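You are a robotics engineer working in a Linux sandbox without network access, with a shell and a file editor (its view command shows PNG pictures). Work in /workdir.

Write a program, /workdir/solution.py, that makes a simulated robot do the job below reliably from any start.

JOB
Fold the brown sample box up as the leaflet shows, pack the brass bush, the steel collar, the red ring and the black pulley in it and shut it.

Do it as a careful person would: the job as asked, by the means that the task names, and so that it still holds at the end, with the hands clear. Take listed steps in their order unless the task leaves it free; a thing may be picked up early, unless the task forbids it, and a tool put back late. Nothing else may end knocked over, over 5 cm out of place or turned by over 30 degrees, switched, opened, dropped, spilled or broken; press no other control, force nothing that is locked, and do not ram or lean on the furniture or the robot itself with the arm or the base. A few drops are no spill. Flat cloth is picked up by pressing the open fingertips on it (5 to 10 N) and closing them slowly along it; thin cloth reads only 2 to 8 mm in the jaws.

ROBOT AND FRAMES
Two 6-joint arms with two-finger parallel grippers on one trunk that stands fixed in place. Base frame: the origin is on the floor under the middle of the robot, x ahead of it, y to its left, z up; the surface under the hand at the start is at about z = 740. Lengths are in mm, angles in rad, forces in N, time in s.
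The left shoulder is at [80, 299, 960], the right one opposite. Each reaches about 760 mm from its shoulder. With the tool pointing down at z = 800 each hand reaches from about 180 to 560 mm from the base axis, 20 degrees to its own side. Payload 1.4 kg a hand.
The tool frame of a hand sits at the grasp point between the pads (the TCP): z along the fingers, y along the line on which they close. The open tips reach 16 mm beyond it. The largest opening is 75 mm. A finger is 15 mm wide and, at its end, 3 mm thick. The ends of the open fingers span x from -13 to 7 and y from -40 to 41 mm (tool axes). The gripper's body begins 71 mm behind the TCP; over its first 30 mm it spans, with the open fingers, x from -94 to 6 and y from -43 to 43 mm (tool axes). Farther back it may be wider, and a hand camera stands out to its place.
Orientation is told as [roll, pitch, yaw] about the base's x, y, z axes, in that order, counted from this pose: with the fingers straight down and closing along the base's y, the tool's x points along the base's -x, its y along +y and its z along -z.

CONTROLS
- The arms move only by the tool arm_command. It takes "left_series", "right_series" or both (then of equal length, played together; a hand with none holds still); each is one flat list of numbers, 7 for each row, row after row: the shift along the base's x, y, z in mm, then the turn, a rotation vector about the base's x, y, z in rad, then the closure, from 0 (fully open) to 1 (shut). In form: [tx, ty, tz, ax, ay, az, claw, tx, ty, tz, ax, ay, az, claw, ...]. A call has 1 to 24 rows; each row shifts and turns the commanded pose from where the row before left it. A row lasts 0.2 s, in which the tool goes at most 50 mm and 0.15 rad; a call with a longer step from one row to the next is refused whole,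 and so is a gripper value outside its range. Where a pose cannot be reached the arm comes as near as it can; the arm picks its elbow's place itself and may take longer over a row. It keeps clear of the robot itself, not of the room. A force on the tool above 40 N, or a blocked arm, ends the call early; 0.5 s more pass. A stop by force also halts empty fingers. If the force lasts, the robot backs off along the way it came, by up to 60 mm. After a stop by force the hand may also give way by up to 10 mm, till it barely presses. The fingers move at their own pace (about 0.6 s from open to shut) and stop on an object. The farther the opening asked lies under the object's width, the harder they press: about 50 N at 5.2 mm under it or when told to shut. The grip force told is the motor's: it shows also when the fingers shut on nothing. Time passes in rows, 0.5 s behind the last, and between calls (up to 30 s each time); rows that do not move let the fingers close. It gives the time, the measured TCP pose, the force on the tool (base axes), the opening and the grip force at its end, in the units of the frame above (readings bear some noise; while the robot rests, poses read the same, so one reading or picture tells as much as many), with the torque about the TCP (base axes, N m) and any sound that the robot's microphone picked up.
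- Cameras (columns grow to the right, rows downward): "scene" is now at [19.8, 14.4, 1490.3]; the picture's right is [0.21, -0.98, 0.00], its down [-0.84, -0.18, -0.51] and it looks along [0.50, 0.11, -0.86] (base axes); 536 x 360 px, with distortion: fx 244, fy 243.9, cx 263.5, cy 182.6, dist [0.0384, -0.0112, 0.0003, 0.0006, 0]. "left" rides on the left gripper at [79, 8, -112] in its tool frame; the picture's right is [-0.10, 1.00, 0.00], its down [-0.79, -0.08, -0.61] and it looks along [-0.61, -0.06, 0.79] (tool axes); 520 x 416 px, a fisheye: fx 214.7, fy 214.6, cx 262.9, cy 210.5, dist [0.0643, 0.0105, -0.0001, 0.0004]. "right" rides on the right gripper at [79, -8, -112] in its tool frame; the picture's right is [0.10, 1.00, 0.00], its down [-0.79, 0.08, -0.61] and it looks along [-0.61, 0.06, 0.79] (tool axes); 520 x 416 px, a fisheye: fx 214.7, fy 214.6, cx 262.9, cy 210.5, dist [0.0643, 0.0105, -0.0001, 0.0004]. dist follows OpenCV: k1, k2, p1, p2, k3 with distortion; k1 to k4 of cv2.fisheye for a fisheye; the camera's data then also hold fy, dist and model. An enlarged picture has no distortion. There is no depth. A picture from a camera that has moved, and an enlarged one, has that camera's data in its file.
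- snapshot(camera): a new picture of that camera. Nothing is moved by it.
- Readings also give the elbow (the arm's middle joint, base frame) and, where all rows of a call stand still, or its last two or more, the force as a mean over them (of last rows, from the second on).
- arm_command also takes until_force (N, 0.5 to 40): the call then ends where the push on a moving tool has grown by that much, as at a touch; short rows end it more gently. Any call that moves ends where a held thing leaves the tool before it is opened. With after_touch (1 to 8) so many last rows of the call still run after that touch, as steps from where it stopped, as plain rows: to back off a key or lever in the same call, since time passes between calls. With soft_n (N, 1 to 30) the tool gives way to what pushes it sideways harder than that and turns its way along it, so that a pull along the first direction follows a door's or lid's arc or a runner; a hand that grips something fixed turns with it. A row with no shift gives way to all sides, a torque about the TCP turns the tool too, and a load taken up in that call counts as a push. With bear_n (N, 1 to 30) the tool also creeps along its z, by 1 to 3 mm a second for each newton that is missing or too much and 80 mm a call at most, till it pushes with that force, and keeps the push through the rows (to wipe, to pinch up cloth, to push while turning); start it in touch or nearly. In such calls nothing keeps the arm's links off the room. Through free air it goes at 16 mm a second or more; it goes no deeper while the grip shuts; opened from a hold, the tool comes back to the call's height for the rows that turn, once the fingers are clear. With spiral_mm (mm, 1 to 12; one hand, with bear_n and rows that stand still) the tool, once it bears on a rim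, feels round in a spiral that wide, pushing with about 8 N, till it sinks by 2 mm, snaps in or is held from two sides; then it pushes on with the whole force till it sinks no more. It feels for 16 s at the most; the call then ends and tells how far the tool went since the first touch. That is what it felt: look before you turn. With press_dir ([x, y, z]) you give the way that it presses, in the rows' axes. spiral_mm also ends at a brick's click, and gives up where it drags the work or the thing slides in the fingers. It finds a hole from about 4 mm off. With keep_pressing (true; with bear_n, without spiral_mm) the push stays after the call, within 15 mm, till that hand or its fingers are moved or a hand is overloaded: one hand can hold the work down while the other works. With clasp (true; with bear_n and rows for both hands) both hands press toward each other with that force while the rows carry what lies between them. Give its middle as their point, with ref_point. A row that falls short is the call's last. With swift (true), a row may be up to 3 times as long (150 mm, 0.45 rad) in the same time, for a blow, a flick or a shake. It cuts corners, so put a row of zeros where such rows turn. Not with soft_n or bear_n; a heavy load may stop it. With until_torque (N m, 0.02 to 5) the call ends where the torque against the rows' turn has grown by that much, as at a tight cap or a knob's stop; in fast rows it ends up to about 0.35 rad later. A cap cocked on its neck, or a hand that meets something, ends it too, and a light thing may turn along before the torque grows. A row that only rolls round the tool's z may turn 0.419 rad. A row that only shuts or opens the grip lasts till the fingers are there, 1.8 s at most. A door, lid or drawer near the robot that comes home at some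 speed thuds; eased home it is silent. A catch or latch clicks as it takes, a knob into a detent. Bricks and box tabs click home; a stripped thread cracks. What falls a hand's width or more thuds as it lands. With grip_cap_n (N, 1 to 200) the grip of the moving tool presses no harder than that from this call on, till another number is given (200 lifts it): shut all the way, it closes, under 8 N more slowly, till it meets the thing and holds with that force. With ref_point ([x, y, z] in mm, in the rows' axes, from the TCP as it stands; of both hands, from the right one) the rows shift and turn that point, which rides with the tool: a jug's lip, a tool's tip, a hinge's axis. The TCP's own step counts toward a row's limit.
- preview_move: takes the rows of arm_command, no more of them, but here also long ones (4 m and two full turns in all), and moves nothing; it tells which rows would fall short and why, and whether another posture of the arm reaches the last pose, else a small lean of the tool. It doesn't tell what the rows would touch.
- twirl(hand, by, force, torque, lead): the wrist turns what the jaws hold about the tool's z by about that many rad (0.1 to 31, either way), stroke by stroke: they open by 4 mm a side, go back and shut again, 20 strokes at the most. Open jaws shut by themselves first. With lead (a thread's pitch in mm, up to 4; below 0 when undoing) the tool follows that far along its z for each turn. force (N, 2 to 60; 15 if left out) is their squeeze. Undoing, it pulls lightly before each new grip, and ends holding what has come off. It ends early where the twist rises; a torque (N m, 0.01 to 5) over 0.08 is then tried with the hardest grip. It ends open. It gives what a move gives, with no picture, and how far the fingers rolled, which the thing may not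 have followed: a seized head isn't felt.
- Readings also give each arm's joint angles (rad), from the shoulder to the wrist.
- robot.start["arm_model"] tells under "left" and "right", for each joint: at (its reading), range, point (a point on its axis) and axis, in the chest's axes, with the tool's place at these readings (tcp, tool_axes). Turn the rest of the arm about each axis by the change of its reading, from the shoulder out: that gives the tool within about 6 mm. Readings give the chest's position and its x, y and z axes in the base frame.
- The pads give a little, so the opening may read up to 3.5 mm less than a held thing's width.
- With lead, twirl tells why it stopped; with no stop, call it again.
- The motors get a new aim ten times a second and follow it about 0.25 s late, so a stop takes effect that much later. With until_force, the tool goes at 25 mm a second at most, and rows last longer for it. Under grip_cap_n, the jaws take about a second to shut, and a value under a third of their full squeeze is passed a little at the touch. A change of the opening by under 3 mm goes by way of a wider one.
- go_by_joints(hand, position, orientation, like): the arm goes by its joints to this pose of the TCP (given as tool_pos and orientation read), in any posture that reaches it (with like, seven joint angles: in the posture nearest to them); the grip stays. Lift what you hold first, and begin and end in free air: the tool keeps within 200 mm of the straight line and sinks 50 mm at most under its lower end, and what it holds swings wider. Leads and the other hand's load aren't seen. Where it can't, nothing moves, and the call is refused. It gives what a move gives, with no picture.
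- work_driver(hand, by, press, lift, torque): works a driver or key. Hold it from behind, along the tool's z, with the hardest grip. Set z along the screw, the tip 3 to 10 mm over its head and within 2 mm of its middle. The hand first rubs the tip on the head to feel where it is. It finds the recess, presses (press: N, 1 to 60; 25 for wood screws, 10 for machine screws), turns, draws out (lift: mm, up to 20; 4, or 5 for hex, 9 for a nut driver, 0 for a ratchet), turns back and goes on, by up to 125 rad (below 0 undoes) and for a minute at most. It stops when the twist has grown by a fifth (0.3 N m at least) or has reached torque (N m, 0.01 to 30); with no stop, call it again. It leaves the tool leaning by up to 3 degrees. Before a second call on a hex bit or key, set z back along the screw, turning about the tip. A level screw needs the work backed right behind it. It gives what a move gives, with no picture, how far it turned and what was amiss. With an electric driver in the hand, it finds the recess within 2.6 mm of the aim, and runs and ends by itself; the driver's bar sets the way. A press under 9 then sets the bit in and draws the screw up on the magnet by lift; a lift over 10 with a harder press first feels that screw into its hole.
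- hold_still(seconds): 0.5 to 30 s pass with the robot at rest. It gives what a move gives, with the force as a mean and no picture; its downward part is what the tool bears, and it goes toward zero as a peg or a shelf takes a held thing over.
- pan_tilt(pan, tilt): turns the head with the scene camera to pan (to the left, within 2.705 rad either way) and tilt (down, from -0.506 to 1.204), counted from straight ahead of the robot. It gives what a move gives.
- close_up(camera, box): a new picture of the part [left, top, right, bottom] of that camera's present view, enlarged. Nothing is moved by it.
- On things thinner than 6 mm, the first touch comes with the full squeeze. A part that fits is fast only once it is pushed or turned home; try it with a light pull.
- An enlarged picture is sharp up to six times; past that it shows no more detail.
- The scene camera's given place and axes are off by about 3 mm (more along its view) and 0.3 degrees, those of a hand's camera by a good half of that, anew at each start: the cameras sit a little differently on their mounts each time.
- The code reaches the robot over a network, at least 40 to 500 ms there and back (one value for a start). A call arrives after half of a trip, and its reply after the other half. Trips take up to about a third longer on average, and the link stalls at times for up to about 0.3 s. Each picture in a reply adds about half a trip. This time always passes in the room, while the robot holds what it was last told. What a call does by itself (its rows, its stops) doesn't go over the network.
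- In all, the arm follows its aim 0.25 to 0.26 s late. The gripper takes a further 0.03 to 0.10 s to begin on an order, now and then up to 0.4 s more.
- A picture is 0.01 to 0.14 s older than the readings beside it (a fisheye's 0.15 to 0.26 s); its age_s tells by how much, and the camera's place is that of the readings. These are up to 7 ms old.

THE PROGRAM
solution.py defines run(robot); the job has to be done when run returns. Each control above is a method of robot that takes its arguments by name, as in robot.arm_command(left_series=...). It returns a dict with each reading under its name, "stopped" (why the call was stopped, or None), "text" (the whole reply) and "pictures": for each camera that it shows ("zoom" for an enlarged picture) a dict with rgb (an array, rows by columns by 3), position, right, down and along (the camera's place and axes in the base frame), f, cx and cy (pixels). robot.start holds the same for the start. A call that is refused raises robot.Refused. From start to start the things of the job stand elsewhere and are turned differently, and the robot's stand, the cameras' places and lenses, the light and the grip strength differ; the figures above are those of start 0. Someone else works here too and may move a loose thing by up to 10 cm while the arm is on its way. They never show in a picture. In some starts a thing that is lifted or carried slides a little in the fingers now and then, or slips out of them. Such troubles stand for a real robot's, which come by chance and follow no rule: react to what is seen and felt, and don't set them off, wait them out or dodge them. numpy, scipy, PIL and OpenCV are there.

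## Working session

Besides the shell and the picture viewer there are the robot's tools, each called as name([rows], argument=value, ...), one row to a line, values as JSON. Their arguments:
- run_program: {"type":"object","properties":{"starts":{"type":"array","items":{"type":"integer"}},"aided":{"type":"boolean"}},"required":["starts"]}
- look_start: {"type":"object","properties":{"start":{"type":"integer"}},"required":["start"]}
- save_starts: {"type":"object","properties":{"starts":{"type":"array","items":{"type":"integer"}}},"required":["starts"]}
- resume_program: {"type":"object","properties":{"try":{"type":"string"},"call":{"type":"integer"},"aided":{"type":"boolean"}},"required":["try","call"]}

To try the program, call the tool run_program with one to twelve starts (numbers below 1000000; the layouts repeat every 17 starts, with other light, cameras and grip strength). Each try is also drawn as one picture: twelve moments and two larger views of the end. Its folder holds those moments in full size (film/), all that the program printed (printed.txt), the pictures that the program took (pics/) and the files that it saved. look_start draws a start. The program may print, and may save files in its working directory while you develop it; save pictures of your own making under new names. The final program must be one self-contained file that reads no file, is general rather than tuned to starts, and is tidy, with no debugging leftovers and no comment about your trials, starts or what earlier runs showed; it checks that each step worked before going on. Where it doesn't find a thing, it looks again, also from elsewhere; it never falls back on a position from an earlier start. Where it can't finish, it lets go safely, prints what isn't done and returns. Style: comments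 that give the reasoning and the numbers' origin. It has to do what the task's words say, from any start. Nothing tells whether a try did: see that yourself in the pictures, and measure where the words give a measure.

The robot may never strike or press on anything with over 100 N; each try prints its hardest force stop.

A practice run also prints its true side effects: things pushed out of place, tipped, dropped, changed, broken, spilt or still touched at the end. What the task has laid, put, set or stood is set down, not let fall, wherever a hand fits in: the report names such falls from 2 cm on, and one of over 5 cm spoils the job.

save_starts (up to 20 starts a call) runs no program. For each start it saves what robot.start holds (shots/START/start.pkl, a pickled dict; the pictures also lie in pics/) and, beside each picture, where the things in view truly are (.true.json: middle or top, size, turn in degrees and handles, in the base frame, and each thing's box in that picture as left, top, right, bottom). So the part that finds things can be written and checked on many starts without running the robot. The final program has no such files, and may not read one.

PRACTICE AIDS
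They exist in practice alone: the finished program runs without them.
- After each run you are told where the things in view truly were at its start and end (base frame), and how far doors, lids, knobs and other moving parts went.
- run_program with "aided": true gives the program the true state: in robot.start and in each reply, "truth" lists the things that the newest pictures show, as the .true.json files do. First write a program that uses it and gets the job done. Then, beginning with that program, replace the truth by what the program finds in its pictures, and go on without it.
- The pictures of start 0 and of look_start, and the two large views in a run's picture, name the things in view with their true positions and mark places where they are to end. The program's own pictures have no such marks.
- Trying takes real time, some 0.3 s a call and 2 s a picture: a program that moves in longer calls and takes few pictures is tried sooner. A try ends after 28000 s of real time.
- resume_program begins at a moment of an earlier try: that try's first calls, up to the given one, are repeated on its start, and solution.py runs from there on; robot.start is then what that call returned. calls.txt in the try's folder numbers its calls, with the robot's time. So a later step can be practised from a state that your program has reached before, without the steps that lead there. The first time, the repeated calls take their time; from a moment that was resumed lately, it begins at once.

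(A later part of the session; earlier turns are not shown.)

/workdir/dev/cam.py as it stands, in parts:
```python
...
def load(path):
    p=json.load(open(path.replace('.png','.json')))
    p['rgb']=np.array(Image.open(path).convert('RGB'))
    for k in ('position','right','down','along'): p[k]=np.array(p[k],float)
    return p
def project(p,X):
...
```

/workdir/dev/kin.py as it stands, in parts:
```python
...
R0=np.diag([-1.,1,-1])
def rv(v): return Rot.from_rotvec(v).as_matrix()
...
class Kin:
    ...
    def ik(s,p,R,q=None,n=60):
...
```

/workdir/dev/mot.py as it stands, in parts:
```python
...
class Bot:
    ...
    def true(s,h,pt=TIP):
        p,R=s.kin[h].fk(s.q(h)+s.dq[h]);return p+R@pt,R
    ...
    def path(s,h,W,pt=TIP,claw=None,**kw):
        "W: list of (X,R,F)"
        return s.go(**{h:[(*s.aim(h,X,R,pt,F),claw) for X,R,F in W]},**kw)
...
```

```bash
cd /workdir; cat dev/mot.py; cat dev/kin.py; cat dev/boxm.py; cat dev/cam.py; cat dev/last.sh; cat dev/m.py
```

```text
import numpy as np, pickle, sys
from kin import *
from cam import project
HANDS=('left','right')
np.set_printoptions(precision=1,suppress=True,linewidth=170)
LOG=open('log.txt','w')
def log(*a): print(*a,file=LOG,flush=True)
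KP=np.array([80,80,80,10,10,10.])
TIP=np.array([0,0,16.])
SHORT={'right side':'s+','left side':'s-','right front ear':'fe+','left front ear':'fe-','right back ear':'be+','left back ear':'be-','front wall':'F','wall top':'T','inner wall':'I','back wall':'B','lid':'L','lid flap':'fl','right lid wing':'w+','left lid wing':'w-'}
class Bot:
    def __init__(s,robot,start=0):
        s.robot=robot;s.r=robot.start
        st=pickle.load(open(f'/workdir/shots/{start}/start.pkl','rb'));s.sc=st['pictures']['scene']
        s.kin={h:Kin(st['arm_model'][h],np.array(st['chest position'])) for h in HANDS}
        cal=pickle.load(open('/workdir/dev/cal.pkl','rb'));s.dq={h:cal[start,h][:6] for h in HANDS}
        s.cmd={h:s.read(h) for h in HANDS}
        s.claw={h:float(np.clip(1-s.r[h+'_grip_width']/75,0,1)) for h in HANDS}
        s.n=0;s.rec=[];s.upd()
    def upd(s):
        T={t['name']:t for t in s.r.get('truth',[])};s.T=T
        if 'brown sample box' in T:
            b=T['brown sample box'];s.box=np.array([*b['centre'][:2],np.radians(b['yaw'])]);s.boxt=b
    def state(s):
        b=s.boxt
        return f"box {b['centre'][0]:.0f},{b['centre'][1]:.0f},{b['centre'][2]-740:.0f} {b['yaw']:.0f} {b['tilt']} "+' '.join(f"{SHORT[n[17:]]}={t['now']:.0f}" for n,t in s.T.items() if 'now' in t and abs(t['now'])>.5)
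    def B(s,u,v,z): return np.array([*s.box[:2],740.])+rod((0,0,1),s.box[2])@np.array([u,v,z],float)
    def toB(s,p): return rod((0,0,1),-s.box[2])@(p-[*s.box[:2],740.])
    def read(s,h): return np.array(s.r[h+'_tool_pos']),ori2R(s.r[h+'_orientation'])
    def q(s,h): return s.kin[h].ik(*s.read(h),np.array(s.r[h+'_joint angles'])[IDX])[0]
    def true(s,h,pt=TIP):
        p,R=s.kin[h].fk(s.q(h)+s.dq[h]);return p+R@pt,R
    def aim(s,h,X,R,pt=TIP,F=None):
        "reading that puts tool point pt truly at X"
        q,e=s.kin[h].ik(np.array(X,float)-R@pt,R,s.q(h))
        if e>1: log('  !! ik',h,round(e),q)
        if F is not None:
            p,Rq,J=s.kin[h].jac(q);F=np.array(F,float);q=q+J.T@np.r_[F,np.cross(Rq@pt,F)]/1000/KP
        return s.kin[h].fk(q-s.dq[h])
    def path(s,h,W,pt=TIP,claw=None,**kw):
        "W: list of (X,R,F)"
        return s.go(**{h:[(*s.aim(h,X,R,pt,F),claw) for X,R,F in W]},**kw)
    def V(s,u,v,z): return rod((0,0,1),s.box[2])@np.array([u,v,z],float)
    def rows(s,h,way,step,turn):
        p,R=s.cmd[h];c=s.claw[h];out=[]
        for w in way:
            p1=p if w[0] is None else np.array(w[0],float);R1=R if w[1] is None else w[1];c=c if len(w)<3 or w[2] is None else w[2]
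            a=rlog(R1@R.T);n=int(max(1,np.ceil(np.linalg.norm(p1-p)/step),np.ceil(np.linalg.norm(a)/turn)))
            out+=[list((p1-p)/n)+list(a/n)+[c]]*n;p,R=p1,R1
        return out
    def go(s,step=40,turn=0.14,**kw):
        ser={h:s.rows(h,kw.pop(h),step,turn) for h in HANDS if h in kw}
        n=max(len(v) for v in ser.values())
        for h,v in ser.items(): v+=[[0]*6+[v[-1][6]]]*(n-len(v))
        for i in range(0,n,24):
            s.r=s.robot.arm_command(**{h+'_series':[float(x) for row in v[i:i+24] for x in row] for h,v in ser.items()},**kw);s.n+=1;s.upd()
            for h,v in ser.items():
                p,R=s.cmd[h]
                for row in v[i:i+24]: p=p+row[:3];R=rv(row[3:6])@R;s.claw[h]=row[6]
                s.cmd[h]=(p,R)
            extra=[l for l in s.r['text'].split('\n') if not l.startswith(('t:','left_','right_','chest','head','left joints','right joints','stops so far'))]
            if extra: log('   >',' | '.join(extra))
            for h in ser:
                if 'commanded pose is now the measured' in s.r['text'] or h+' hand out of reach' in s.r['text']: s.cmd[h]=s.read(h)
            s.rec.append((dict(s.cmd),{k:v for k,v in s.r.items() if k!='pictures'}))
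            if s.r['stopped']: return False
        return True
    def to(s,h,X,R,claw=None,pt=TIP,settle=0,tol=.8,**kw):
        p,Rr=s.aim(h,X,R,pt);s.go(**{h:[(p,Rr,claw)]},**kw)
        for _ in range(settle):
            pm,Rm=s.read(h);e=(p+Rr@pt)-(pm+Rm@pt)
            if np.linalg.norm(e)<tol: break
            s.go(**{h:[(s.cmd[h][0]+e,None)]})
    def shift(s,h,d,**kw): s.go(**{h:[(s.cmd[h][0]+d,None)]},**kw)
    def show(s,h,tag='',pt=TIP):
        p,R=s.read(h);pc,Rc=s.cmd[h];Rb=rod((0,0,1),-s.box[2])
        log(s.n,tag,h[0],'tip',s.toB(s.true(h,pt)[0]),'cmd-',Rb@(pc-p),'F',Rb@s.r[h+'_force'],'w',s.r[h+'_grip_width'],s.state())
    def zoom(s,X,half):
        p=s.sc;c=project(p,X);w=half*p['f']/np.linalg.norm(np.array(X)-p['position'])
        r=s.robot.close_up(camera='scene',box=[float(c[0]-w),float(c[1]-w*.67),float(c[0]+w),float(c[1]+w*.67)]);s.n+=1
        s.r['truth']=r.get('truth',[]);s.upd()
    def snap(s,h):
        r=s.robot.snapshot(camera=h);s.n+=1;s.r['truth']=r.get('truth',[]);s.upd()
    def dump(s): pickle.dump(s.rec,open('rec.pkl','wb'))
def tool(yaw,lean,toward):
    "tool turned by yaw (deg) from the default, then its body leant by lean (deg) toward base direction toward (deg)"
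    a=np.radians(toward);return rv(np.radians(lean)*np.array([-np.sin(a),np.cos(a),0]))@rv([0,0,np.radians(yaw)])@R0
def handzoom(b,h,pt,w=45):
    "close-up round tool point pt"
    sg=1 if h=='left' else -1
    p=dict(position=np.array([79,8*sg,-112.]),right=np.array([-.1*sg,.995,0]),down=np.array([-.786,-.079*sg,-.613]),along=np.array([-.61,-.061*sg,.79]),f=214.7,cx=262.9,cy=210.5,dist=[0.0643,0.0105,0,0],model='fisheye')
    c=project(p,pt);r=b.robot.close_up(camera=h,box=[float(c[0]-w),float(c[1]-w*.8),float(c[0]+w),float(c[1]+w*.8)]);b.n+=1
import numpy as np
from scipy.spatial.transform import Rotation as Rot
R0=np.diag([-1.,1,-1])
def rv(v): return Rot.from_rotvec(v).as_matrix()
def rlog(R): return Rot.from_matrix(R).as_rotvec()
def ori2R(o): return Rot.from_euler('xyz',o).as_matrix()@R0
def R2ori(R): return Rot.from_matrix(R@R0).as_euler('xyz')
IDX=[0,1,3,4,5,6]
def rod(a,t):
    c,s=np.cos(t),np.sin(t);x,y,z=a;C=1-c
    return np.array([[c+x*x*C,x*y*C-z*s,x*z*C+y*s],[y*x*C+z*s,c+y*y*C,y*z*C-x*s],[z*x*C-y*s,z*y*C+x*s,c+z*z*C]])
class Kin:
    def __init__(s,m,chest):
        s.at=np.array(m['at'])[IDX];s.rng=np.array(m['range'])[IDX]
        s.pt=np.array(m['point'])[IDX]+chest;s.ax=np.array(m['axis'])[IDX];s.ax/=np.linalg.norm(s.ax,axis=1)[:,None]
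        s.tcp=np.array(m['tcp'])+chest;s.R=Rot.from_matrix(np.array(m['tool_axes']).T).as_matrix()
    def fk(s,q,full=False):
        R=np.eye(3);t=np.zeros(3);P=[];A=[]
        for i in range(6):
            P.append(R@s.pt[i]+t);A.append(R@s.ax[i])
            Ri=rod(s.ax[i],q[i]-s.at[i]); t=t+R@(s.pt[i]-Ri@s.pt[i]);R=R@Ri
        p=R@s.tcp+t;Rt=R@s.R
        return (p,Rt,np.array(P),np.array(A)) if full else (p,Rt)
    def jac(s,q):
        p,R,P,A=s.fk(q,True)
        return p,R,np.vstack([np.cross(A,p-P).T,A.T])
    def ik(s,p,R,q=None,n=60):
        q=np.array(s.at if q is None else q,float)
        W=np.array([1,1,1,200,200,200.])
        for _ in range(n):
            p1,R1,J=s.jac(q);e=np.r_[p-p1,rlog(R@R1.T)]*W;J=J*W[:,None]
            if np.linalg.norm(e)<0.05:break
            dq=np.linalg.solve(J.T@J+25*np.eye(6),J.T@e);dq*=min(1,0.4/np.abs(dq).max())
            q=np.clip(q+dq,s.rng[:,0],s.rng[:,1])
        return q,np.linalg.norm(e)
import numpy as np, cv2
from kin import rod, rv, rlog
from cam import project
T=3.0
def _panels():
    P={}
    def add(n,parent,pt,ax,poly): P[n]=dict(parent=parent,pt=np.array([*pt,0.]),ax=np.array([*ax,0.]),poly=np.array(poly,float))
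    def sym(h): return h+[(-u,v) for u,v in h[::-1]]
    add('floor',None,(0,0),(1,0),sym([(91.5,-76.5),(91.5,76.5)]))
    add('front','floor',(0,-76.5),(-1,0),sym([(91.5,-125),(91.5,-76.5)]))
    add('top','front',(0,-125),(-1,0),sym([(89,-131),(89,-125)]))
    add('inner','top',(0,-131),(-1,0),sym([(33.5,-178),(35.5,-181),(65.5,-181),(67.5,-178),(86.3,-178),(88.7,-131)]))
    add('back','floor',(0,76.5),(1,0),sym([(91.5,76.5),(91.5,125)]))
    add('lid','back',(0,125),(1,0),sym([(87.5,125),(87.5,268)]))
    add('flap','lid',(0,268),(1,0),sym([(82,268),(71,307)]))
    for s,k in ((1,'+'),(-1,'-')):
        m=lambda h:[(s*u,v) for u,v in h][::s]
        add('side'+k,'floor',(s*91.5,0),(0,-s),m([(91.5,-73.5),(139.5,-73.5),(139.5,73.5),(91.5,73.5)]))
        add('fear'+k,'side'+k,(0,-73.5),(-1,0),m([(94.5,-133.5),(128,-133.5),(137.5,-113.5),(137.5,-73.5),(94.5,-73.5)]))
        add('bear'+k,'side'+k,(0,73.5),(1,0),m([(94.5,73.5),(137.5,73.5),(137.5,108.3),(128,128.3),(94.5,128.3)]))
        add('wing'+k,'lid',(s*87.5,0),(0,-s),m([(87.5,130.5),(95,132),(103,138),(116,153),(127,175),(127,245),(87.5,260)]))
    return P
PAN=_panels();NAMES=list(PAN);HINGES=NAMES[1:]
def frames(pose,ang):
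    "pose (x,y,yaw); ang dict rad -> name:(R,t) from flat coords (z=0 mid-card) to base"
    F={'floor':(rod((0,0,1),pose[2]),np.array([pose[0],pose[1],741.5]))}
    for n in HINGES:
        p=PAN[n];R,t=F[p['parent']];Ri=rod(p['ax'],ang.get(n,0.))
        F[n]=(R@Ri,t+R@(p['pt']-Ri@p['pt']))
    return F
def _samples(step):
    "outline points of each panel that are not on a hinge: panel idx, point, outward normal"
    I=[];X=[];N=[]
    for i,n in enumerate(NAMES):
        poly=PAN[n]['poly']
        for a,b in zip(poly,np.roll(poly,-1,0)):
            L=np.linalg.norm(b-a)
            if L<8: continue
            d=(b-a)/L;k=max(1,int(round(L/step)))
            for t in (np.arange(k)+.5)/k:
                x=a+(b-a)*t;nn=np.array([d[1],-d[0]]);I.append(i);X.append(x);N.append(nn)
    return np.array(I),np.array(X),np.array(N)
def inside(poly,x):
    a=poly;b=np.roll(poly,-1,0);y=x[:,1:2]
    with np.errstate(all='ignore'):
        c=((a[:,1]>y)!=(b[:,1]>y))&(x[:,0:1]<(b[:,0]-a[:,0])*(y-a[:,1])/(b[:,1]-a[:,1])+a[:,0])
    return c.sum(1)%2==1
def draw(p,pose,ang,k=2):
    im=cv2.resize(p['rgb'],None,fx=k,fy=k,interpolation=cv2.INTER_CUBIC)
    for n,(R,t) in frames(pose,ang).items():
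        poly=PAN[n]['poly'];pts=np.concatenate([np.linspace(a,b,8) for a,b in zip(poly,np.roll(poly,-1,0))])
        q=(project(p,np.c_[pts,np.full(len(pts),1.5)]@R.T+t)+.5)*k-.5
        cv2.polylines(im,[(q*16).astype(np.int32)],True,(0,255,255),1,cv2.LINE_AA,4)
    return im
def moved(p,d):
    "camera with correction d: shift (3), turn (3, about the camera's own place)"
    q=dict(p);R=rv(d[3:6]);q['position']=p['position']+d[:3]
    for k in ('right','down','along'): q[k]=R@p[k]
    return q
SI,SX,SN=_samples(5.)
def flat_outline():
    out=SX+SN*5;keep=np.ones(len(SX),bool)
    for n in NAMES: keep&=~inside(PAN[n]['poly'],out)
    return SX[keep],SN[keep]
OX,ON=flat_outline()
def cardness(rgb):
    f=cv2.GaussianBlur(rgb.astype(np.float32),(0,0),.6)
    return f[...,0]-.5*(f[...,1]+f[...,2])
def fit_flat(p,pose,d=None,free='cam',verbose=False,ranges=(25,25,15,10,6,4,3,3)):
    C=cardness(p['rgb']);d=np.zeros(6) if d is None else d.copy();pose=np.array(pose,float)
    def pts(pose,d,off=0):
        R=rod((0,0,1),pose[2]);q=moved(p,d)
        X=np.c_[OX,np.zeros(len(OX))]@R.T+[pose[0],pose[1],743];N=np.c_[ON,np.zeros(len(OX))]@R.T
        X[:,2]-=3*(np.sum((q['position']-X)*N,1)>0)
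        return project(q,X+off*np.cross(N,[0,0,1])),project(q,X+N)
    for rg in ranges:
        a,o=pts(pose,d);tg=pts(pose,d,1)[0]-a;n=np.c_[tg[:,1],-tg[:,0]];n/=np.linalg.norm(n,axis=1)[:,None];n*=np.sign(np.sum(n*(o-a),1))[:,None]
        s=np.arange(-rg-2,rg+2.01,.5);Q=(a[:,None]+s[None,:,None]*n[:,None]).astype(np.float32)
        V=cv2.remap(C,Q[...,0],Q[...,1],cv2.INTER_LINEAR,borderValue=np.nan)
        g=np.nan_to_num(V[:,:-4]-V[:,4:]);ss=s[2:-2];j=np.clip(g.argmax(1),2,len(ss)-3);i=np.arange(len(j))
        w=np.clip(np.stack([g[i,j+k] for k in range(-2,3)],1)-.5*g[i,j][:,None],0,None);e=ss[j]+.5*(w@np.arange(-2,3))/(w.sum(1)+1e-9)
        ok=(g[i,j]>12)&(np.nan_to_num(V[i,np.clip(j+8,0,len(s)-1)])<-2)
        if free=='cam':
            J=np.stack([np.sum((pts(pose,d+h)[0]-a)*n,1)/h.sum() for h in np.diag([.1]*3+[1e-3]*3)],1);pr=np.diag([1/15.]*3+[1/.08]*3)**2;x0=d
        else:
            J=np.stack([np.sum((pts(pose+h,d)[0]-a)*n,1)/h.sum() for h in np.diag([.1,.1,1e-3])],1);pr=np.eye(3)*1e-9;x0=np.zeros(3)
        dx=np.zeros(J.shape[1]);sg=max(rg/4,.5)
        for _ in range(6):
            r=e-J@dx;w=ok/(1+(r/sg)**2)**2/sg**2/4
            dx=np.linalg.solve(J.T@(J*w[:,None])+pr,J.T@(w*e)-pr@x0)
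        if free=='cam': d=d+dx
        else: pose=pose+dx
    r=e-J@dx;good=ok&(abs(r)<1.5)
    return pose,d,int(good.sum()),float(np.sqrt(np.mean(r[good]**2))) if good.any() else 9
import numpy as np, cv2, json
from PIL import Image
def load(path):
    p=json.load(open(path.replace('.png','.json')))
    p['rgb']=np.array(Image.open(path).convert('RGB'))
    for k in ('position','right','down','along'): p[k]=np.array(p[k],float)
    return p
def project(p,X):
    X=np.asarray(X,float); d=X-p['position']
    x=d@p['right'];y=d@p['down'];z=d@p['along']
    m=p.get('model'); k=p.get('dist')
    if m=='fisheye':
        r=np.hypot(x,y)+1e-9; th=np.arctan2(r,z)
        td=th*(1+k[0]*th**2+k[1]*th**4+k[2]*th**6+k[3]*th**8)
        a=x/r*td;b=y/r*td
    else:
        a=x/z;b=y/z
        if m=='radial':
            r2=a*a+b*b; g=1+k[0]*r2+k[1]*r2**2+k[4]*r2**3
            a,b=a*g+2*k[2]*a*b+k[3]*(r2+2*a*a), b*g+k[2]*(r2+2*b*b)+2*k[3]*a*b
    return np.stack([p['f']*a+p['cx'],p.get('fy',p['f'])*b+p['cy']],-1)
def ortho(p,c,yaw,ur,vr,res,z=743):
    u=np.arange(ur[0],ur[1],res);v=np.arange(vr[0],vr[1],res)
    U,V=np.meshgrid(u,v)
    cs,sn=np.cos(yaw),np.sin(yaw)
    X=np.stack([c[0]+cs*U-sn*V,c[1]+sn*U+cs*V,np.full_like(U,z,dtype=float)],-1)
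    q=project(p,X).astype(np.float32)
    return cv2.remap(p['rgb'],q[...,0],q[...,1],cv2.INTER_CUBIC)
#!/bin/bash
d=$(ls -d /workdir/runs/* | tail -1); echo $d; cat $d/log.txt | tail -n ${3:-200}
python3 /workdir/dev/m.py ${1:-3} ${2:-1} $(ls $d/pics/*.png | grep -v 000_ | tail -n ${4:-12})
# montage: m.py cols scale files...
import sys
from PIL import Image, ImageDraw
cols=int(sys.argv[1]);sc=float(sys.argv[2]);fs=sys.argv[3:]
ims=[Image.open(f).convert('RGB') for f in fs]
ims=[i.resize((int(i.size[0]*sc),int(i.size[1]*sc)),Image.LANCZOS) for i in ims]
w=max(i.size[0] for i in ims);h=max(i.size[1] for i in ims)
W=Image.new('RGB',(w*cols,h*((len(ims)+cols-1)//cols)))
for k,i in enumerate(ims):
    ImageDraw.Draw(i).text((3,3),fs[k].split('/')[-1][:-4],fill=(255,255,0));W.paste(i,((k%cols)*w,(k//cols)*h))
W.save('/workdir/v/a.png')
```

```bash
cd /workdir; ls start0/pics runs/014_start0 runs/014_start0/film; cat shots/0/pics/*scene*.true.json | head -c 5000
```

```text
runs/014_start0:
calls.txt
film
film.png
log.txt
pics
printed.txt
solution.py

runs/014_start0/film:
00_0s.png
01_11s.png
02_22s.png
03_33s.png
04_47s.png
05_58s.png
06_69s.png
07_80s.png
08_91s.png
09_102s.png
10_114s.png
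11_125s.png

start0/pics:
000_left.json
000_left.png
000_right.json
000_right.png
000_scene.json
000_scene.png
{"time_s": 0.0, "things": [{"name": "brown sample box", "centre": [463.0, 143.0, 741.0], "size": [183.0, 153.0, 3.0], "yaw": 170.0, "tilt": 0, "foot_top_z": [740.0, 743.0], "box": [223, 153, 281, 207]}, {"name": "brass bush", "centre": [308.0, 502.0, 750.0], "size": [42.0, 42.0, 20.0], "yaw": 49.0, "tilt": 0, "foot_top_z": [740.0, 760.0], "box": [134, 191, 147, 202]}, {"name": "brown sample box inside", "top": [463.0, 141.0, 743.0], "size": [156.0, 116.0], "yaw": 170.0}, {"name": "steel collar", "centre": [524.0, -161.0, 748.0], "size": [40.0, 40.0, 17.0], "yaw": 71.0, "tilt": 0, "foot_top_z": [740.0, 757.0]}, {"name": "red ring", "centre": [423.0, -233.0, 749.0], "size": [46.0, 46.0, 18.0], "yaw": 56.0, "tilt": 0, "foot_top_z": [740.0, 758.0], "box": [353, 200, 368, 214]}, {"name": "black pulley", "centre": [324.0, 431.0, 749.0], "size": [48.0, 48.0, 18.0], "yaw": 2.0, "tilt": 0, "foot_top_z": [740.0, 758.0], "box": [153, 187, 169, 203]}, {"name": "brown sample box right lid wing", "centre": [325.0, -35.0, 741.0], "handles": [[310.0, -44.0, 741.0]], "moves": "turns", "axis": [0.17, 0.98, 0.0], "pivot": [343.0, -35.0, 741.0], "now": 0.0, "shut_open": [90.0, 0.0], "box": [279, 211, 315, 234]}, {"name": "brown sample box right front ear", "centre": [367.0, 264.0, 741.0], "handles": [[375.0, 286.0, 741.0]], "moves": "turns", "axis": [0.98, -0.17, 0.0], "pivot": [361.0, 235.0, 741.0], "now": -0.0, "shut_open": [90.0, 0.0], "box": [204, 187, 223, 203]}, {"name": "brown sample box right back ear", "centre": [332.0, 64.0, 741.0], "handles": [[333.0, 43.0, 741.0]], "moves": "turns", "axis": [-0.98, 0.17, 0.0], "pivot": [336.0, 91.0, 741.0], "now": 0.0, "shut_open": [90.0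, 0.0], "box": [257, 207, 277, 222]}, {"name": "brown sample box right side", "centre": [349.0, 163.0, 741.0], "moves": "turns", "axis": [0.17, 0.98, 0.0], "pivot": [373.0, 159.0, 741.0], "now": 0.0, "shut_open": [90.0, 0.0], "box": [217, 191, 263, 218]}, {"name": "brown sample box lid", "centre": [429.0, -50.0, 741.0], "moves": "turns", "axis": [-0.98, 0.17, 0.0], "pivot": [442.0, 20.0, 741.0], "now": 0.0, "shut_open": [90.0, 0.0], "box": [277, 183, 319, 225]}, {"name": "brown sample box lid flap", "centre": [413.0, -140.0, 741.0], "handles": [[411.0, -152.0, 741.0]], "moves": "turns", "axis": [-0.98, 0.17, 0.0], "pivot": [417.0, -121.0, 741.0], "now": 0.0, "shut_open": [90.0, 0.0], "box": [324, 206, 335, 226]}, {"name": "brown sample box wall top", "centre": [485.0, 269.0, 741.0], "moves": "turns", "axis": [0.98, -0.17, 0.0], "pivot": [485.0, 266.0, 741.0], "now": -0.0, "shut_open": [90.0, 0.0], "box": [209, 149, 233, 186]}, {"name": "brown sample box front wall", "centre": [480.0, 242.0, 741.0], "moves": "turns", "axis": [0.98, -0.17, 0.0], "pivot": [476.0, 218.0, 741.0], "now": -0.0, "shut_open": [90.0, 0.0], "box": [210, 149, 244, 191]}, {"name": "brown sample box inner wall", "centre": [490.0, 296.0, 741.0], "handles": [[493.0, 311.0, 741.0]], "moves": "turns", "axis": [0.98, -0.17, 0.0], "pivot": [486.0, 272.0, 741.0], "now": 0.0, "shut_open": [90.0, 0.0], "box": [198, 145, 231, 186]}, {"name": "brown sample box back wall", "centre": [446.0, 44.0, 741.0], "moves": "turns", "axis": [-0.98, 0.17, 0.0], "pivot": [450.0, 68.0, 741.0], "now": -0.0, "shut_open": [90.0, 0.0], "box": [264, 165, 291, 212]}]}
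```

View /workdir/start0/pics/000_scene.png

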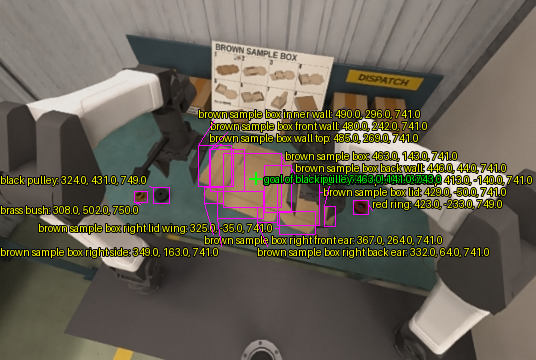

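```bash
cd /workdir; cat > dev/t3.py <<'E'
import sys,pickle,numpy as np,cv2
sys.path.insert(0,'dev')
from cam import *
ims=[]
for s in range(17):
    st=pickle.load(open(f'shots/{s}/start.pkl','rb'));p=st['pictures']['scene']
    res=4.
    X,Y=np.meshgrid(np.arange(900,-20,-res),np.arange(720,-720,-res),indexing='ij')
    q=project(p,np.stack([X,Y,np.full_like(X,740)],-1)).astype(np.float32)
    im=cv2.remap(p['rgb'],q[...,0],q[...,1],cv2.INTER_CUBIC)
    for x in (200,400,600,800): im[int((900-x)/res),::4]=(255,255,0)
    for y in (-600,-300,0,300,600): im[::4,int((720-y)/res)]=(255,255,0)
    cv2.putText(im,str(s),(5,20),0,.7,(255,0,0),2);ims.append(im)
ims+=[ims[0]*0]*3
cv2.imwrite('v/a.png',np.vstack([np.hstack(ims[i:i+4]) for i in range(0,20,4)])[...,::-1])
E
python3 dev/t3.py
```

```text
(no output)
```

View /workdir/v/a.png

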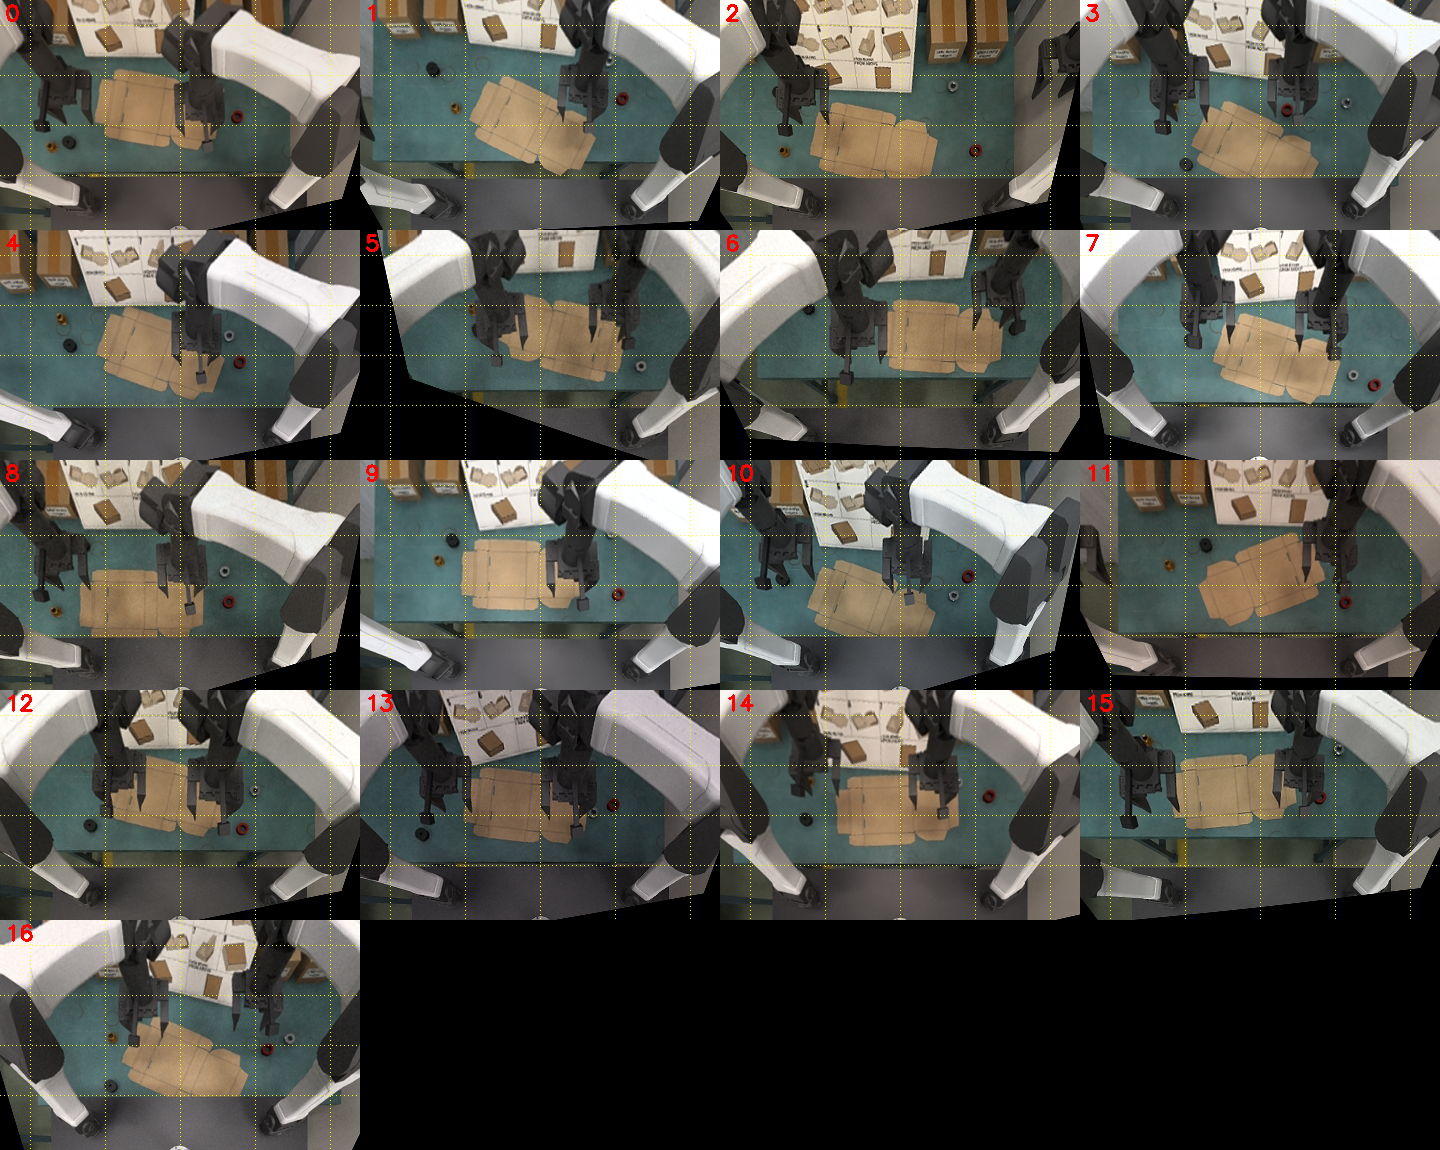

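```bash
cd /workdir; cat > dev/t4.py <<'E'
import json,glob,numpy as np
for s in range(17):
    T={}
    for f in glob.glob(f'shots/{s}/pics/*.true.json'):
        for t in json.load(open(f))['things']: T[t['name']]=t
    b=T['brown sample box'];print(s,'box',b['centre'][:2],b['yaw'],' '.join(f"{n.split()[1]}({t['centre'][0]:.0f},{t['centre'][1]:.0f})" for n,t in T.items() if not n.startswith('brown')))
E
python3 dev/t4.py; python3 dev/m.py 3 1 shots/{2,6,9,11,14,16}/pics/000_scene.png
```

```text
0 box [463.0, 143.0] 170.0 bush(308,502) collar(524,-161) ring(423,-233) pulley(324,431)
1 box [422.0, 85.0] 154.0 bush(466,335) collar(650,-270) ring(504,-323) pulley(615,423)
2 box [332.0, 170.0] 169.0 bush(294,462) collar(545,-202) ring(296,-292) pulley(521,478)
3 box [319.0, 78.0] 155.0 bush(469,348) collar(480,-337) ring(454,-105) pulley(241,292)
4 box [420.0, 141.0] 160.0 bush(537,473) collar(467,-186) ring(365,-230) pulley(430,438)
5 box [451.0, -155.0] -14.0 bush(575,259) collar(345,-394) ring(648,-283) pulley(490,239)
6 box [472.0, -99.0] 176.0 bush(430,256) collar(669,-344) ring(498,-455) pulley(582,360)
7 box [399.0, -6.0] 162.0 bush(635,208) collar(315,-366) ring(278,-453) pulley(450,275)
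8 box [317.0, 218.0] 179.0 bush(292,491) collar(443,-172) ring(325,-188) pulley(549,380)
9 box [445.0, 135.0] 178.0 bush(498,405) collar(605,-277) ring(363,-305) pulley(575,349)
10 box [325.0, 171.0] 160.0 bush(602,380) collar(348,-210) ring(425,-268) pulley(412,460)
11 box [439.0, -64.0] 21.0 bush(475,361) collar(533,-351) ring(325,-337) pulley(552,215)
12 box [492.0, 115.0] 167.0 collar(492,-300) ring(340,-250) pulley(354,354)
13 box [436.0, 118.0] 173.0 bush(571,396) collar(401,-210) ring(431,-289) pulley(316,464)
14 box [423.0, 72.0] -178.0 bush(537,364) collar(529,-229) ring(476,-354) pulley(382,372)
15 box [485.0, 173.0] -175.0 bush(681,447) collar(643,-302) ring(458,-229) pulley(592,480)
16 box [337.0, 34.0] 156.0 bush(426,267) collar(414,-435) ring(373,-348) pulley(232,271)
```

View /workdir/v/a.png

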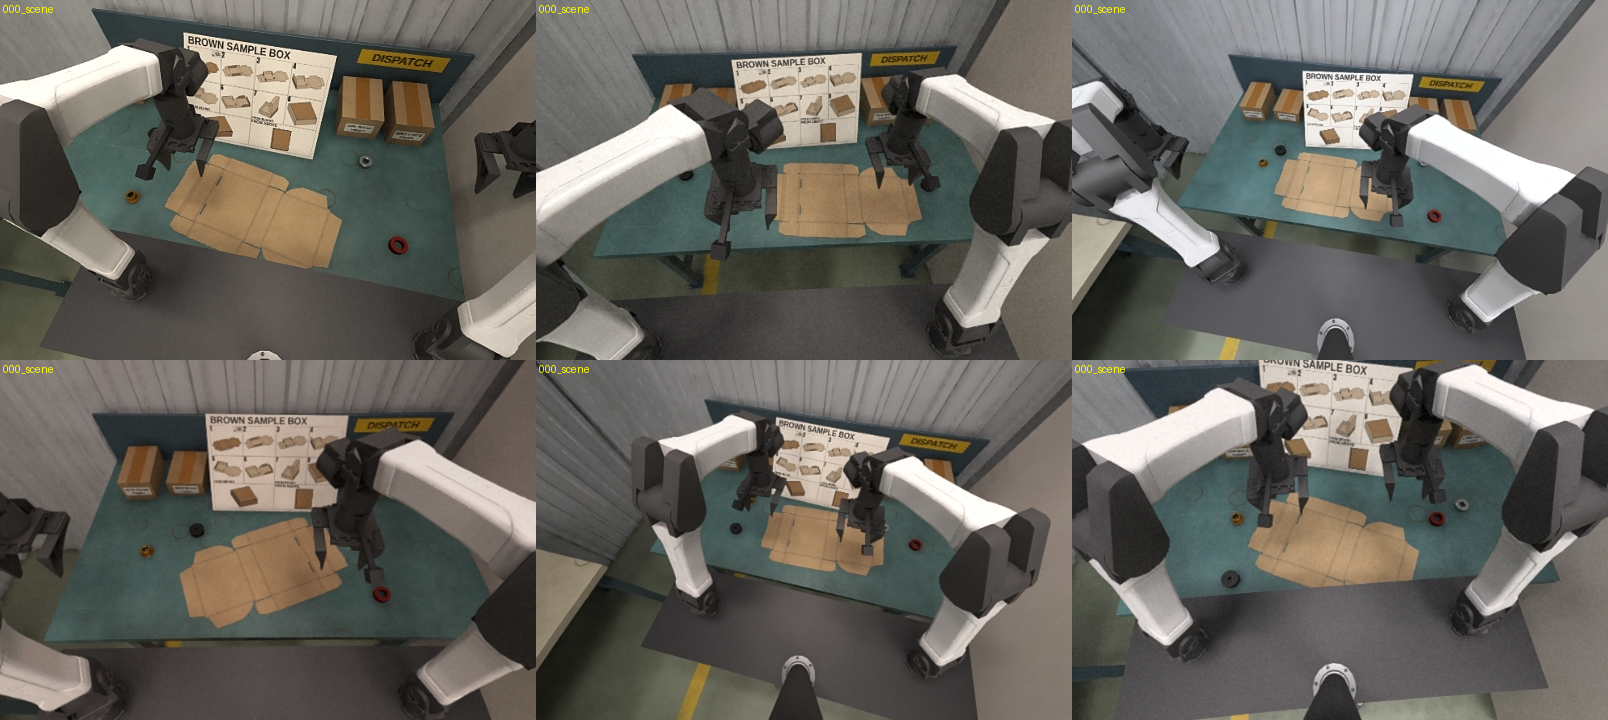

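```bash
cd /workdir
ls runs/014_start0/pics | head -20; head -c 1500 runs/014_start0/calls.txt; cat runs/014_start0/log.txt | cut -c1-400; python3 -c "
import pickle
st=pickle.load(open('shots/0/start.pkl','rb'));print(st.keys());print(st['arm_model']['left'])"
```

```text
000_left.json
000_left.png
000_right.json
000_right.png
000_scene.json
000_scene.png
009_left.json
009_left.png
120_left.json
120_left.png
1 1.2 s arm_command
2 3.5 s arm_command
3 4.4 s arm_command
4 5.2 s arm_command
5 6.1 s arm_command
6 11.0 s arm_command
7 11.2 s snapshot
8 14.6 s arm_command
9 15.5 s arm_command
10 16.4 s arm_command
11 17.3 s arm_command
12 18.8 s arm_command
13 21.9 s arm_command
14 22.8 s arm_command
15 23.7 s arm_command
16 24.6 s arm_command
17 25.7 s arm_command
18 26.6 s arm_command
19 27.5 s arm_command
20 28.4 s arm_command
21 29.3 s arm_command
22 30.3 s arm_command
23 31.2 s arm_command
24 32.1 s arm_command
25 33.0 s arm_command
26 33.8 s arm_command
27 34.7 s arm_command
28 35.6 s arm_command
29 36.5 s arm_command
30 37.4 s arm_command
31 39.7 s arm_command
32 40.6 s arm_command
33 41.5 s arm_command
34 42.4 s arm_command
35 44.0 s arm_command
36 47.1 s arm_command
37 48.2 s arm_command
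38 49.1 s arm_command
39 50.0 s arm_command
40 51.1 s arm_command
41 52.0 s arm_command
42 52.9 s arm_command
43 53.8 s arm_command
44 54.7 s arm_command
45 55.6 s arm_command
46 56.5 s arm_command
47 57.4 s arm_command
48 58.3 s arm_command
49 60.6 s arm_command
50 61.5 s arm_command
51 62.4 s arm_command
52 63.4 s arm_command
53 65.1 s arm_command
54 68.2 s arm_command
55 69.1 s arm_command
56 70.0 s arm_command
57 70.9 s arm_command
58 71.8 s arm_command
59 72.6 s arm_command
60 73.5 s arm_command
61 74.4 s arm_command
62 75.3 s arm_command
63 76.2 s arm_command
64 77.1 s arm_command
65 78.0 s arm_command
66 78.9 s arm_command
67 79.9 s arm_command
68 80.8 s arm_command
69 81.7 s arm_command  !! ik right 7 [0.7 1.5 0.  1.5 1.5 0.5]
   > right hand out of reach, approached as far as the arm can: row 1 (row 1: the arm can't take that pose from this posture; short by 7.0 mm and 0.0 rad)
right side lean 8 N 6 z0 2.7 r0 45.8 box 463,143,1 170 0 
(46.2,2.3|5.7,-0.9|0.1) (46.4,4.4|5.5,0.3|1.3) (46.9,7.9|3.6,-1.5|1.8) (46.9,9.5|6.7,-1.6|2.6) (47.5,11.7|4.0,-2.3|3.1) (47.9,13.7|5.6,-2.0|4.0) (48.4,14.1|6.1,-2.2|4.2) (48.1,15.7|5.5,-2.3|4.8) (48.7,17.2|5.2,-4.3|5.2) (49.2,19.7|5.3,-3.1|5.8) (49.6,21.4|3.7,-4.8|6.5) (51.9,25.5|5.4,-4.7|8.2) (52.3,25.7|4.2,-5.9|8.3) (52.3,25.8|3.3,-5.7|8.3) (52.2,25.8|2.6,-6.7|8.3) (52.2,25.8|2.6,-6.7|8.3) (52.2
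box 481,136,2 163 0 
right side lean 8 N 6 z0 2.3 r0 47.0 box 482,135,1 163 0 
(46.8,1.7|6.5,1.9|0.0) (46.4,2.2|6.9,0.4|0.1) (46.4,4.4|5.6,0.0|0.7) (46.9,5.0|6.2,-0.8|1.2) (47.6,7.0|6.5,-1.0|1.7) (48.0,8.3|6.3,-1.7|2.1) (47.8,12.2|5.5,-2.7|3.3) (48.8,12.0|6.4,-2.3|3.7) (48.5,14.2|5.3,-4.2|4.3) (49.3,14.7|5.5,-3.8|4.5) (50.0,18.1|4.9,-3.7|5.6) (28.0,88.7|-0.9,-0.8|0.4)
box 498,128,4 156 2 B=2 be+=2 be-=2
right side lean 8 N 6 z0 2.1 r0 47.6 box 498,128,4 156 2 B=2 be+=2 be-=2
(47.4,1.7|7.0,0.9|0.2) (47.8,1.9|7.3,2.1|0.2) (47.8,2.2|6.1,0.7|0.2) (47.4,2.8|6.0,-1.4|0.2) (47.3,3.1|6.4,-1.7|0.3) (47.3,4.0|8.5,-1.5|0.9) (47.3,5.7|4.9,-2.3|1.7) (46.9,8.0|6.2,-4.5|2.9) (48.1,10.4|5.5,-3.5|4.1) (48.7,13.9|6.8,-4.9|5.6) (48.9,16.3|5.7,-4.6|6.2) (49.3,18.2|3.6,-5.2|7.0) (50.8,21.7|5.4,-6.5|8.3) (51.5,23.1|5.6,-7.3|8.8) (52.8,24.9|4.5,-7.3|9.7) (53.0,25.8|2.9,-6.6|10.2) (52.8,25.9
box 501,127,4 155 2 B=2 be+=2 be-=2 s-=2
right front ear lean 8 N 3 z0 1.5 r0 59.6 box 500,127,3 155 1 B=1 be+=1 be-=1
(59.3,1.1|3.8,0.5|0.5) (59.6,2.0|2.0,-1.0|1.0) (59.4,4.5|2.3,-1.7|3.2) (59.5,5.8|2.6,0.5|4.3) (59.4,10.1|3.0,-0.9|7.4) (59.7,12.3|2.1,-1.7|9.1) (59.4,15.0|2.3,-0.6|12.1) (59.6,16.7|2.8,-1.3|13.3) (59.8,21.0|2.6,-0.6|17.4) (59.8,25.4|3.5,-0.9|21.5) (59.7,30.2|3.3,-0.6|28.6) (59.7,35.6|2.2,-1.5|34.7) (59.3,40.2|2.1,-1.3|40.2) (58.4,44.5|2.4,-2.2|45.2) (55.4,52.5|1.4,-2.0|54.9) (54.3,57.1|0.3,-0.6|59
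box 499,127,5 155 2 B=2 fe+=30 be+=2 be-=2
box 499,127,4 156 2 B=2 fe+=30 be+=2 be-=2
dict_keys(['stopped', 'text', 't', 'left_tool_pos', 'left_orientation', 'left_force', 'left_moment', 'left_grip_width', 'left_grip_force', 'left_joint angles', 'left_elbow', 'right_tool_pos', 'right_orientation', 'right_force', 'right_moment', 'right_grip_width', 'right_grip_force', 'right_joint angles', 'right_elbow', 'chest position', 'chest axes', 'head pan, tilt', 'pictures', 'arm_model'])
{'at': [0.02635, 0.0466, 0.0, 1.88914, 1.18892, 1.57516, 0.0274], 'range': [[-2.58309, 3.01942], [-1.53589, 2.05949], [0.0, 0.0], [0.03491, 3.05433], [-1.53589, 1.53589], [0.03491, 3.10669], [-2.05949, 2.05949]], 'point': [[60.0, 300.0, -40.9], [80.0, 299.4, 0.0], [80.0, 299.4, 0.0], [92.3, 299.1, 263.7], [342.5, 292.5, 232.3], [383.2, 291.5, 159.0], [344.3, 292.7, 123.0]], 'axis': [[0.0, 0.0, -1.0], [0.0263, 0.9997, 0.0], [0.0, 0.0, 0.0], [0.0263, 0.9997, 0.0], [0.0263, 0.9997, 0.0], [0.9995, -0.0263, 0.0169], [-0.017, -0.0039, 0.9998]], 'slides': [False, False, False, False, False, False, False], 'tcp': [302.6, 293.1, -8.7], 'tool_axes': [[-0.9999, -0.0011, -0.017], [-0.0012, 1.0, 0.0039], [0.017, 0.0039, -0.9998]]}
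```

```bash
cd /workdir; cat > dev/geo.py <<'E'
import numpy as np
from scipy.spatial import cKDTree
from kin import *
def _box(x0,x1,y0,y1,z0,z1,d=12):
    g=np.stack(np.meshgrid(*[np.linspace(a,b,max(2,int(np.ceil(abs(b-a)/d))+1)) for a,b in((x0,x1),(y0,y1),(z0,z1))],indexing='ij'),-1)
    m=np.ones(g.shape[:3],bool);m[1:-1,1:-1,1:-1]=False
    return g[m]
def cloud(w):
    P=[]
    for s in (1,-1):
        for z in (16,10,4,-2,-9,-17,-25,-33,-42,-50,-58):
            xl=np.interp(-z,[-16,9,33,50],[-6,-28,-50,-94]);th=np.interp(-z,[-16,8,46],[2.5,6.5,27])
            for x in np.linspace(xl,6,max(2,int((6-xl)/10)+1)):
                P+=[(x,s*w/2,z),(x,s*(w/2+th),z)]
    P=[np.array(P),_box(-94,6,-45,45,-83,-58),_box(6,95,-12,12,-128,-110),_box(62,98,-22,22,-130,-98)]
    a=np.arange(12)*np.pi/6
    for z in range(-95,-200,-15): P.append(np.c_[-44.5+32*np.cos(a),32*np.sin(a),np.full(12,z)])
    return np.concatenate(P)
def hand(p,R,w): return cloud(w)@R.T+p
def gap(a,b): return cKDTree(a).query(b)[0].min()
E
cat > dev/t5.py <<'E'
import sys,pickle;sys.path.insert(0,'dev')
from geo import *
np.set_printoptions(precision=2,suppress=True,linewidth=170)
st=pickle.load(open('shots/0/start.pkl','rb'));K={h:Kin(st['arm_model'][h],np.array(st['chest position'])) for h in('left','right')}
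def tl(yaw,lx,ly): return rv(np.radians([-ly,lx,0]))@rv([0,0,np.radians(yaw)])@R0
for xc,yc in((400,60),(400,120),(370,60),(415,0)):
  for pitch in (0,15,30):
    R=rv(np.radians([0,8,0]))@rv(np.radians([-pitch,0,0]))@rv([0,0,-np.pi/2])@R0
    pt=np.array([6,37.5*np.sign(R[0,1]),16]);X=np.array([xc+139.5,yc+35,740]);p=X-R@pt
    q,e=K['left'].ik(p,R,np.array([.4,1.,.8,1.2,1.5,-1]));print(xc,yc,pitch,q,round(e))
    A=hand(p,R,75)
    if pitch==30:
      for yaw in (0,45,90,135):
        for ln in (20,35):
            Rh=tl(yaw,-ln*.6,-ln*.8);ph=np.array([xc+20,yc-20,743])-Rh@[0,0,16];q,e=K['right'].ik(ph,Rh,np.array([-.7,1,.8,1.2,1.5,0]))
            H=hand(ph,Rh,0);print('    hold',yaw,ln,q,round(e),'gap',round(gap(A,H)),round(gap(A+[-75,0,40],H)),'low',round(H[60:,2].min()))
E
python3 dev/t5.py
```

```text
400 60 0 [ 0.5   1.43  0.38  1.46  1.5  -1.08] 23
400 60 15 [ 0.41  1.2   0.8   1.16  1.28 -1.14] 0
400 60 30 [ 0.32  1.08  1.08  0.93  1.03 -1.2 ] 0
    hold 0 20 [0.67 0.9  1.46 0.44 1.48 0.68] 0 gap 2 5 low 741
    hold 0 35 [ 0.64  0.77  1.83 -0.06  1.41  0.69] 0 gap 4 20 low 740
    hold 45 20 [ 0.74  0.92  1.4   0.48  1.51 -0.04] 0 gap 1 2 low 741
    hold 45 35 [ 0.71  0.76  1.8  -0.02  1.45 -0.03] 0 gap 3 2 low 739
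    hold 90 20 [ 0.8   0.88  1.49  0.43  1.53 -0.76] 0 gap 4 2 low 741
    hold 90 35 [ 0.79  0.74  1.87 -0.08  1.49 -0.76] 0 gap 21 2 low 740
    hold 135 20 [ 0.83  0.81  1.67  0.31  1.54 -1.52] 0 gap 21 3 low 743
    hold 135 35 [ 0.82  0.73  2.   -0.2   1.51 -1.51] 0 gap 42 11 low 743
400 120 0 [ 0.39  1.23  0.77  1.27  1.52 -1.18] 0
400 120 15 [ 0.3   1.09  1.02  1.08  1.28 -1.26] 0
400 120 30 [ 0.2   1.03  1.17  0.96  1.03 -1.33] 0
    hold 0 20 [0.76 1.05 1.17 0.58 1.51 0.77] 0 gap 2 5 low 741
    hold 0 35 [0.75 0.88 1.62 0.04 1.47 0.78] 0 gap 4 20 low 740
    hold 45 20 [0.82 1.09 1.06 0.65 1.53 0.04] 0 gap 1 2 low 741
    hold 45 35 [0.81 0.89 1.56 0.09 1.5  0.05] 0 gap 3 2 low 739
    hold 90 20 [ 0.88  1.05  1.15  0.59  1.56 -0.68] 0 gap 4 2 low 741
    hold 90 35 [ 0.88  0.87  1.62  0.05  1.54 -0.68] 0 gap 21 2 low 740
    hold 135 20 [ 0.92  0.96  1.38  0.46  1.57 -1.44] 0 gap 21 3 low 743
    hold 135 35 [ 0.92  0.84  1.76 -0.07  1.56 -1.44] 0 gap 42 11 low 743
370 60 0 [ 0.53  1.23  0.78  1.25  1.5  -1.05] 0
370 60 15 [ 0.44  1.05  1.11  1.    1.28 -1.12] 0
370 60 30 [ 0.34  0.95  1.32  0.8   1.03 -1.17] 0
    hold 0 20 [0.71 0.82 1.61 0.37 1.5  0.72] 0 gap 2 5 low 741
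    hold 0 35 [ 0.69  0.71  1.96 -0.13  1.43  0.73] 0 gap 4 20 low 740
    hold 45 20 [0.78 0.84 1.55 0.41 1.52 0.  ] 0 gap 1 2 low 741
    hold 45 35 [ 0.76  0.7   1.92 -0.09  1.48  0.01] 0 gap 3 2 low 739
    hold 90 20 [ 0.85  0.81  1.62  0.36  1.54 -0.72] 0 gap 4 2 low 741
    hold 90 35 [ 0.84  0.69  1.98 -0.13  1.52 -0.71] 0 gap 21 2 low 740
    hold 135 20 [ 0.89  0.75  1.79  0.26  1.56 -1.47] 0 gap 21 3 low 743
    hold 135 35 [ 0.88  0.68  2.1  -0.25  1.54 -1.47] 0 gap 42 11 low 743
415 0 0 [ 0.58  1.6   0.03  1.54  1.5  -1.  ] 39
415 0 15 [ 0.5   1.55  0.1   1.48  1.28 -1.05] 20
415 0 30 [ 0.42  1.27  0.69  1.07  1.04 -1.08] 0
    hold 0 20 [0.54 0.83 1.6  0.39 1.44 0.56] 0 gap 2 5 low 741
    hold 0 35 [ 0.5   0.72  1.93 -0.08  1.33  0.57] 0 gap 4 20 low 740
    hold 45 20 [ 0.61  0.83  1.57  0.41  1.47 -0.15] 0 gap 1 2 low 741
    hold 45 35 [ 0.58  0.7   1.92 -0.06  1.37 -0.15] 0 gap 3 2 low 739
    hold 90 20 [ 0.68  0.78  1.67  0.35  1.49 -0.88] 0 gap 4 2 low 741
    hold 90 35 [ 0.65  0.67  2.01 -0.13  1.41 -0.87] 0 gap 21 2 low 740
    hold 135 20 [ 0.7   0.72  1.85  0.24  1.5  -1.64] 0 gap 21 3 low 743
    hold 135 35 [ 0.68  0.66  2.15 -0.26  1.43 -1.63] 0 gap 42 11 low 743
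```

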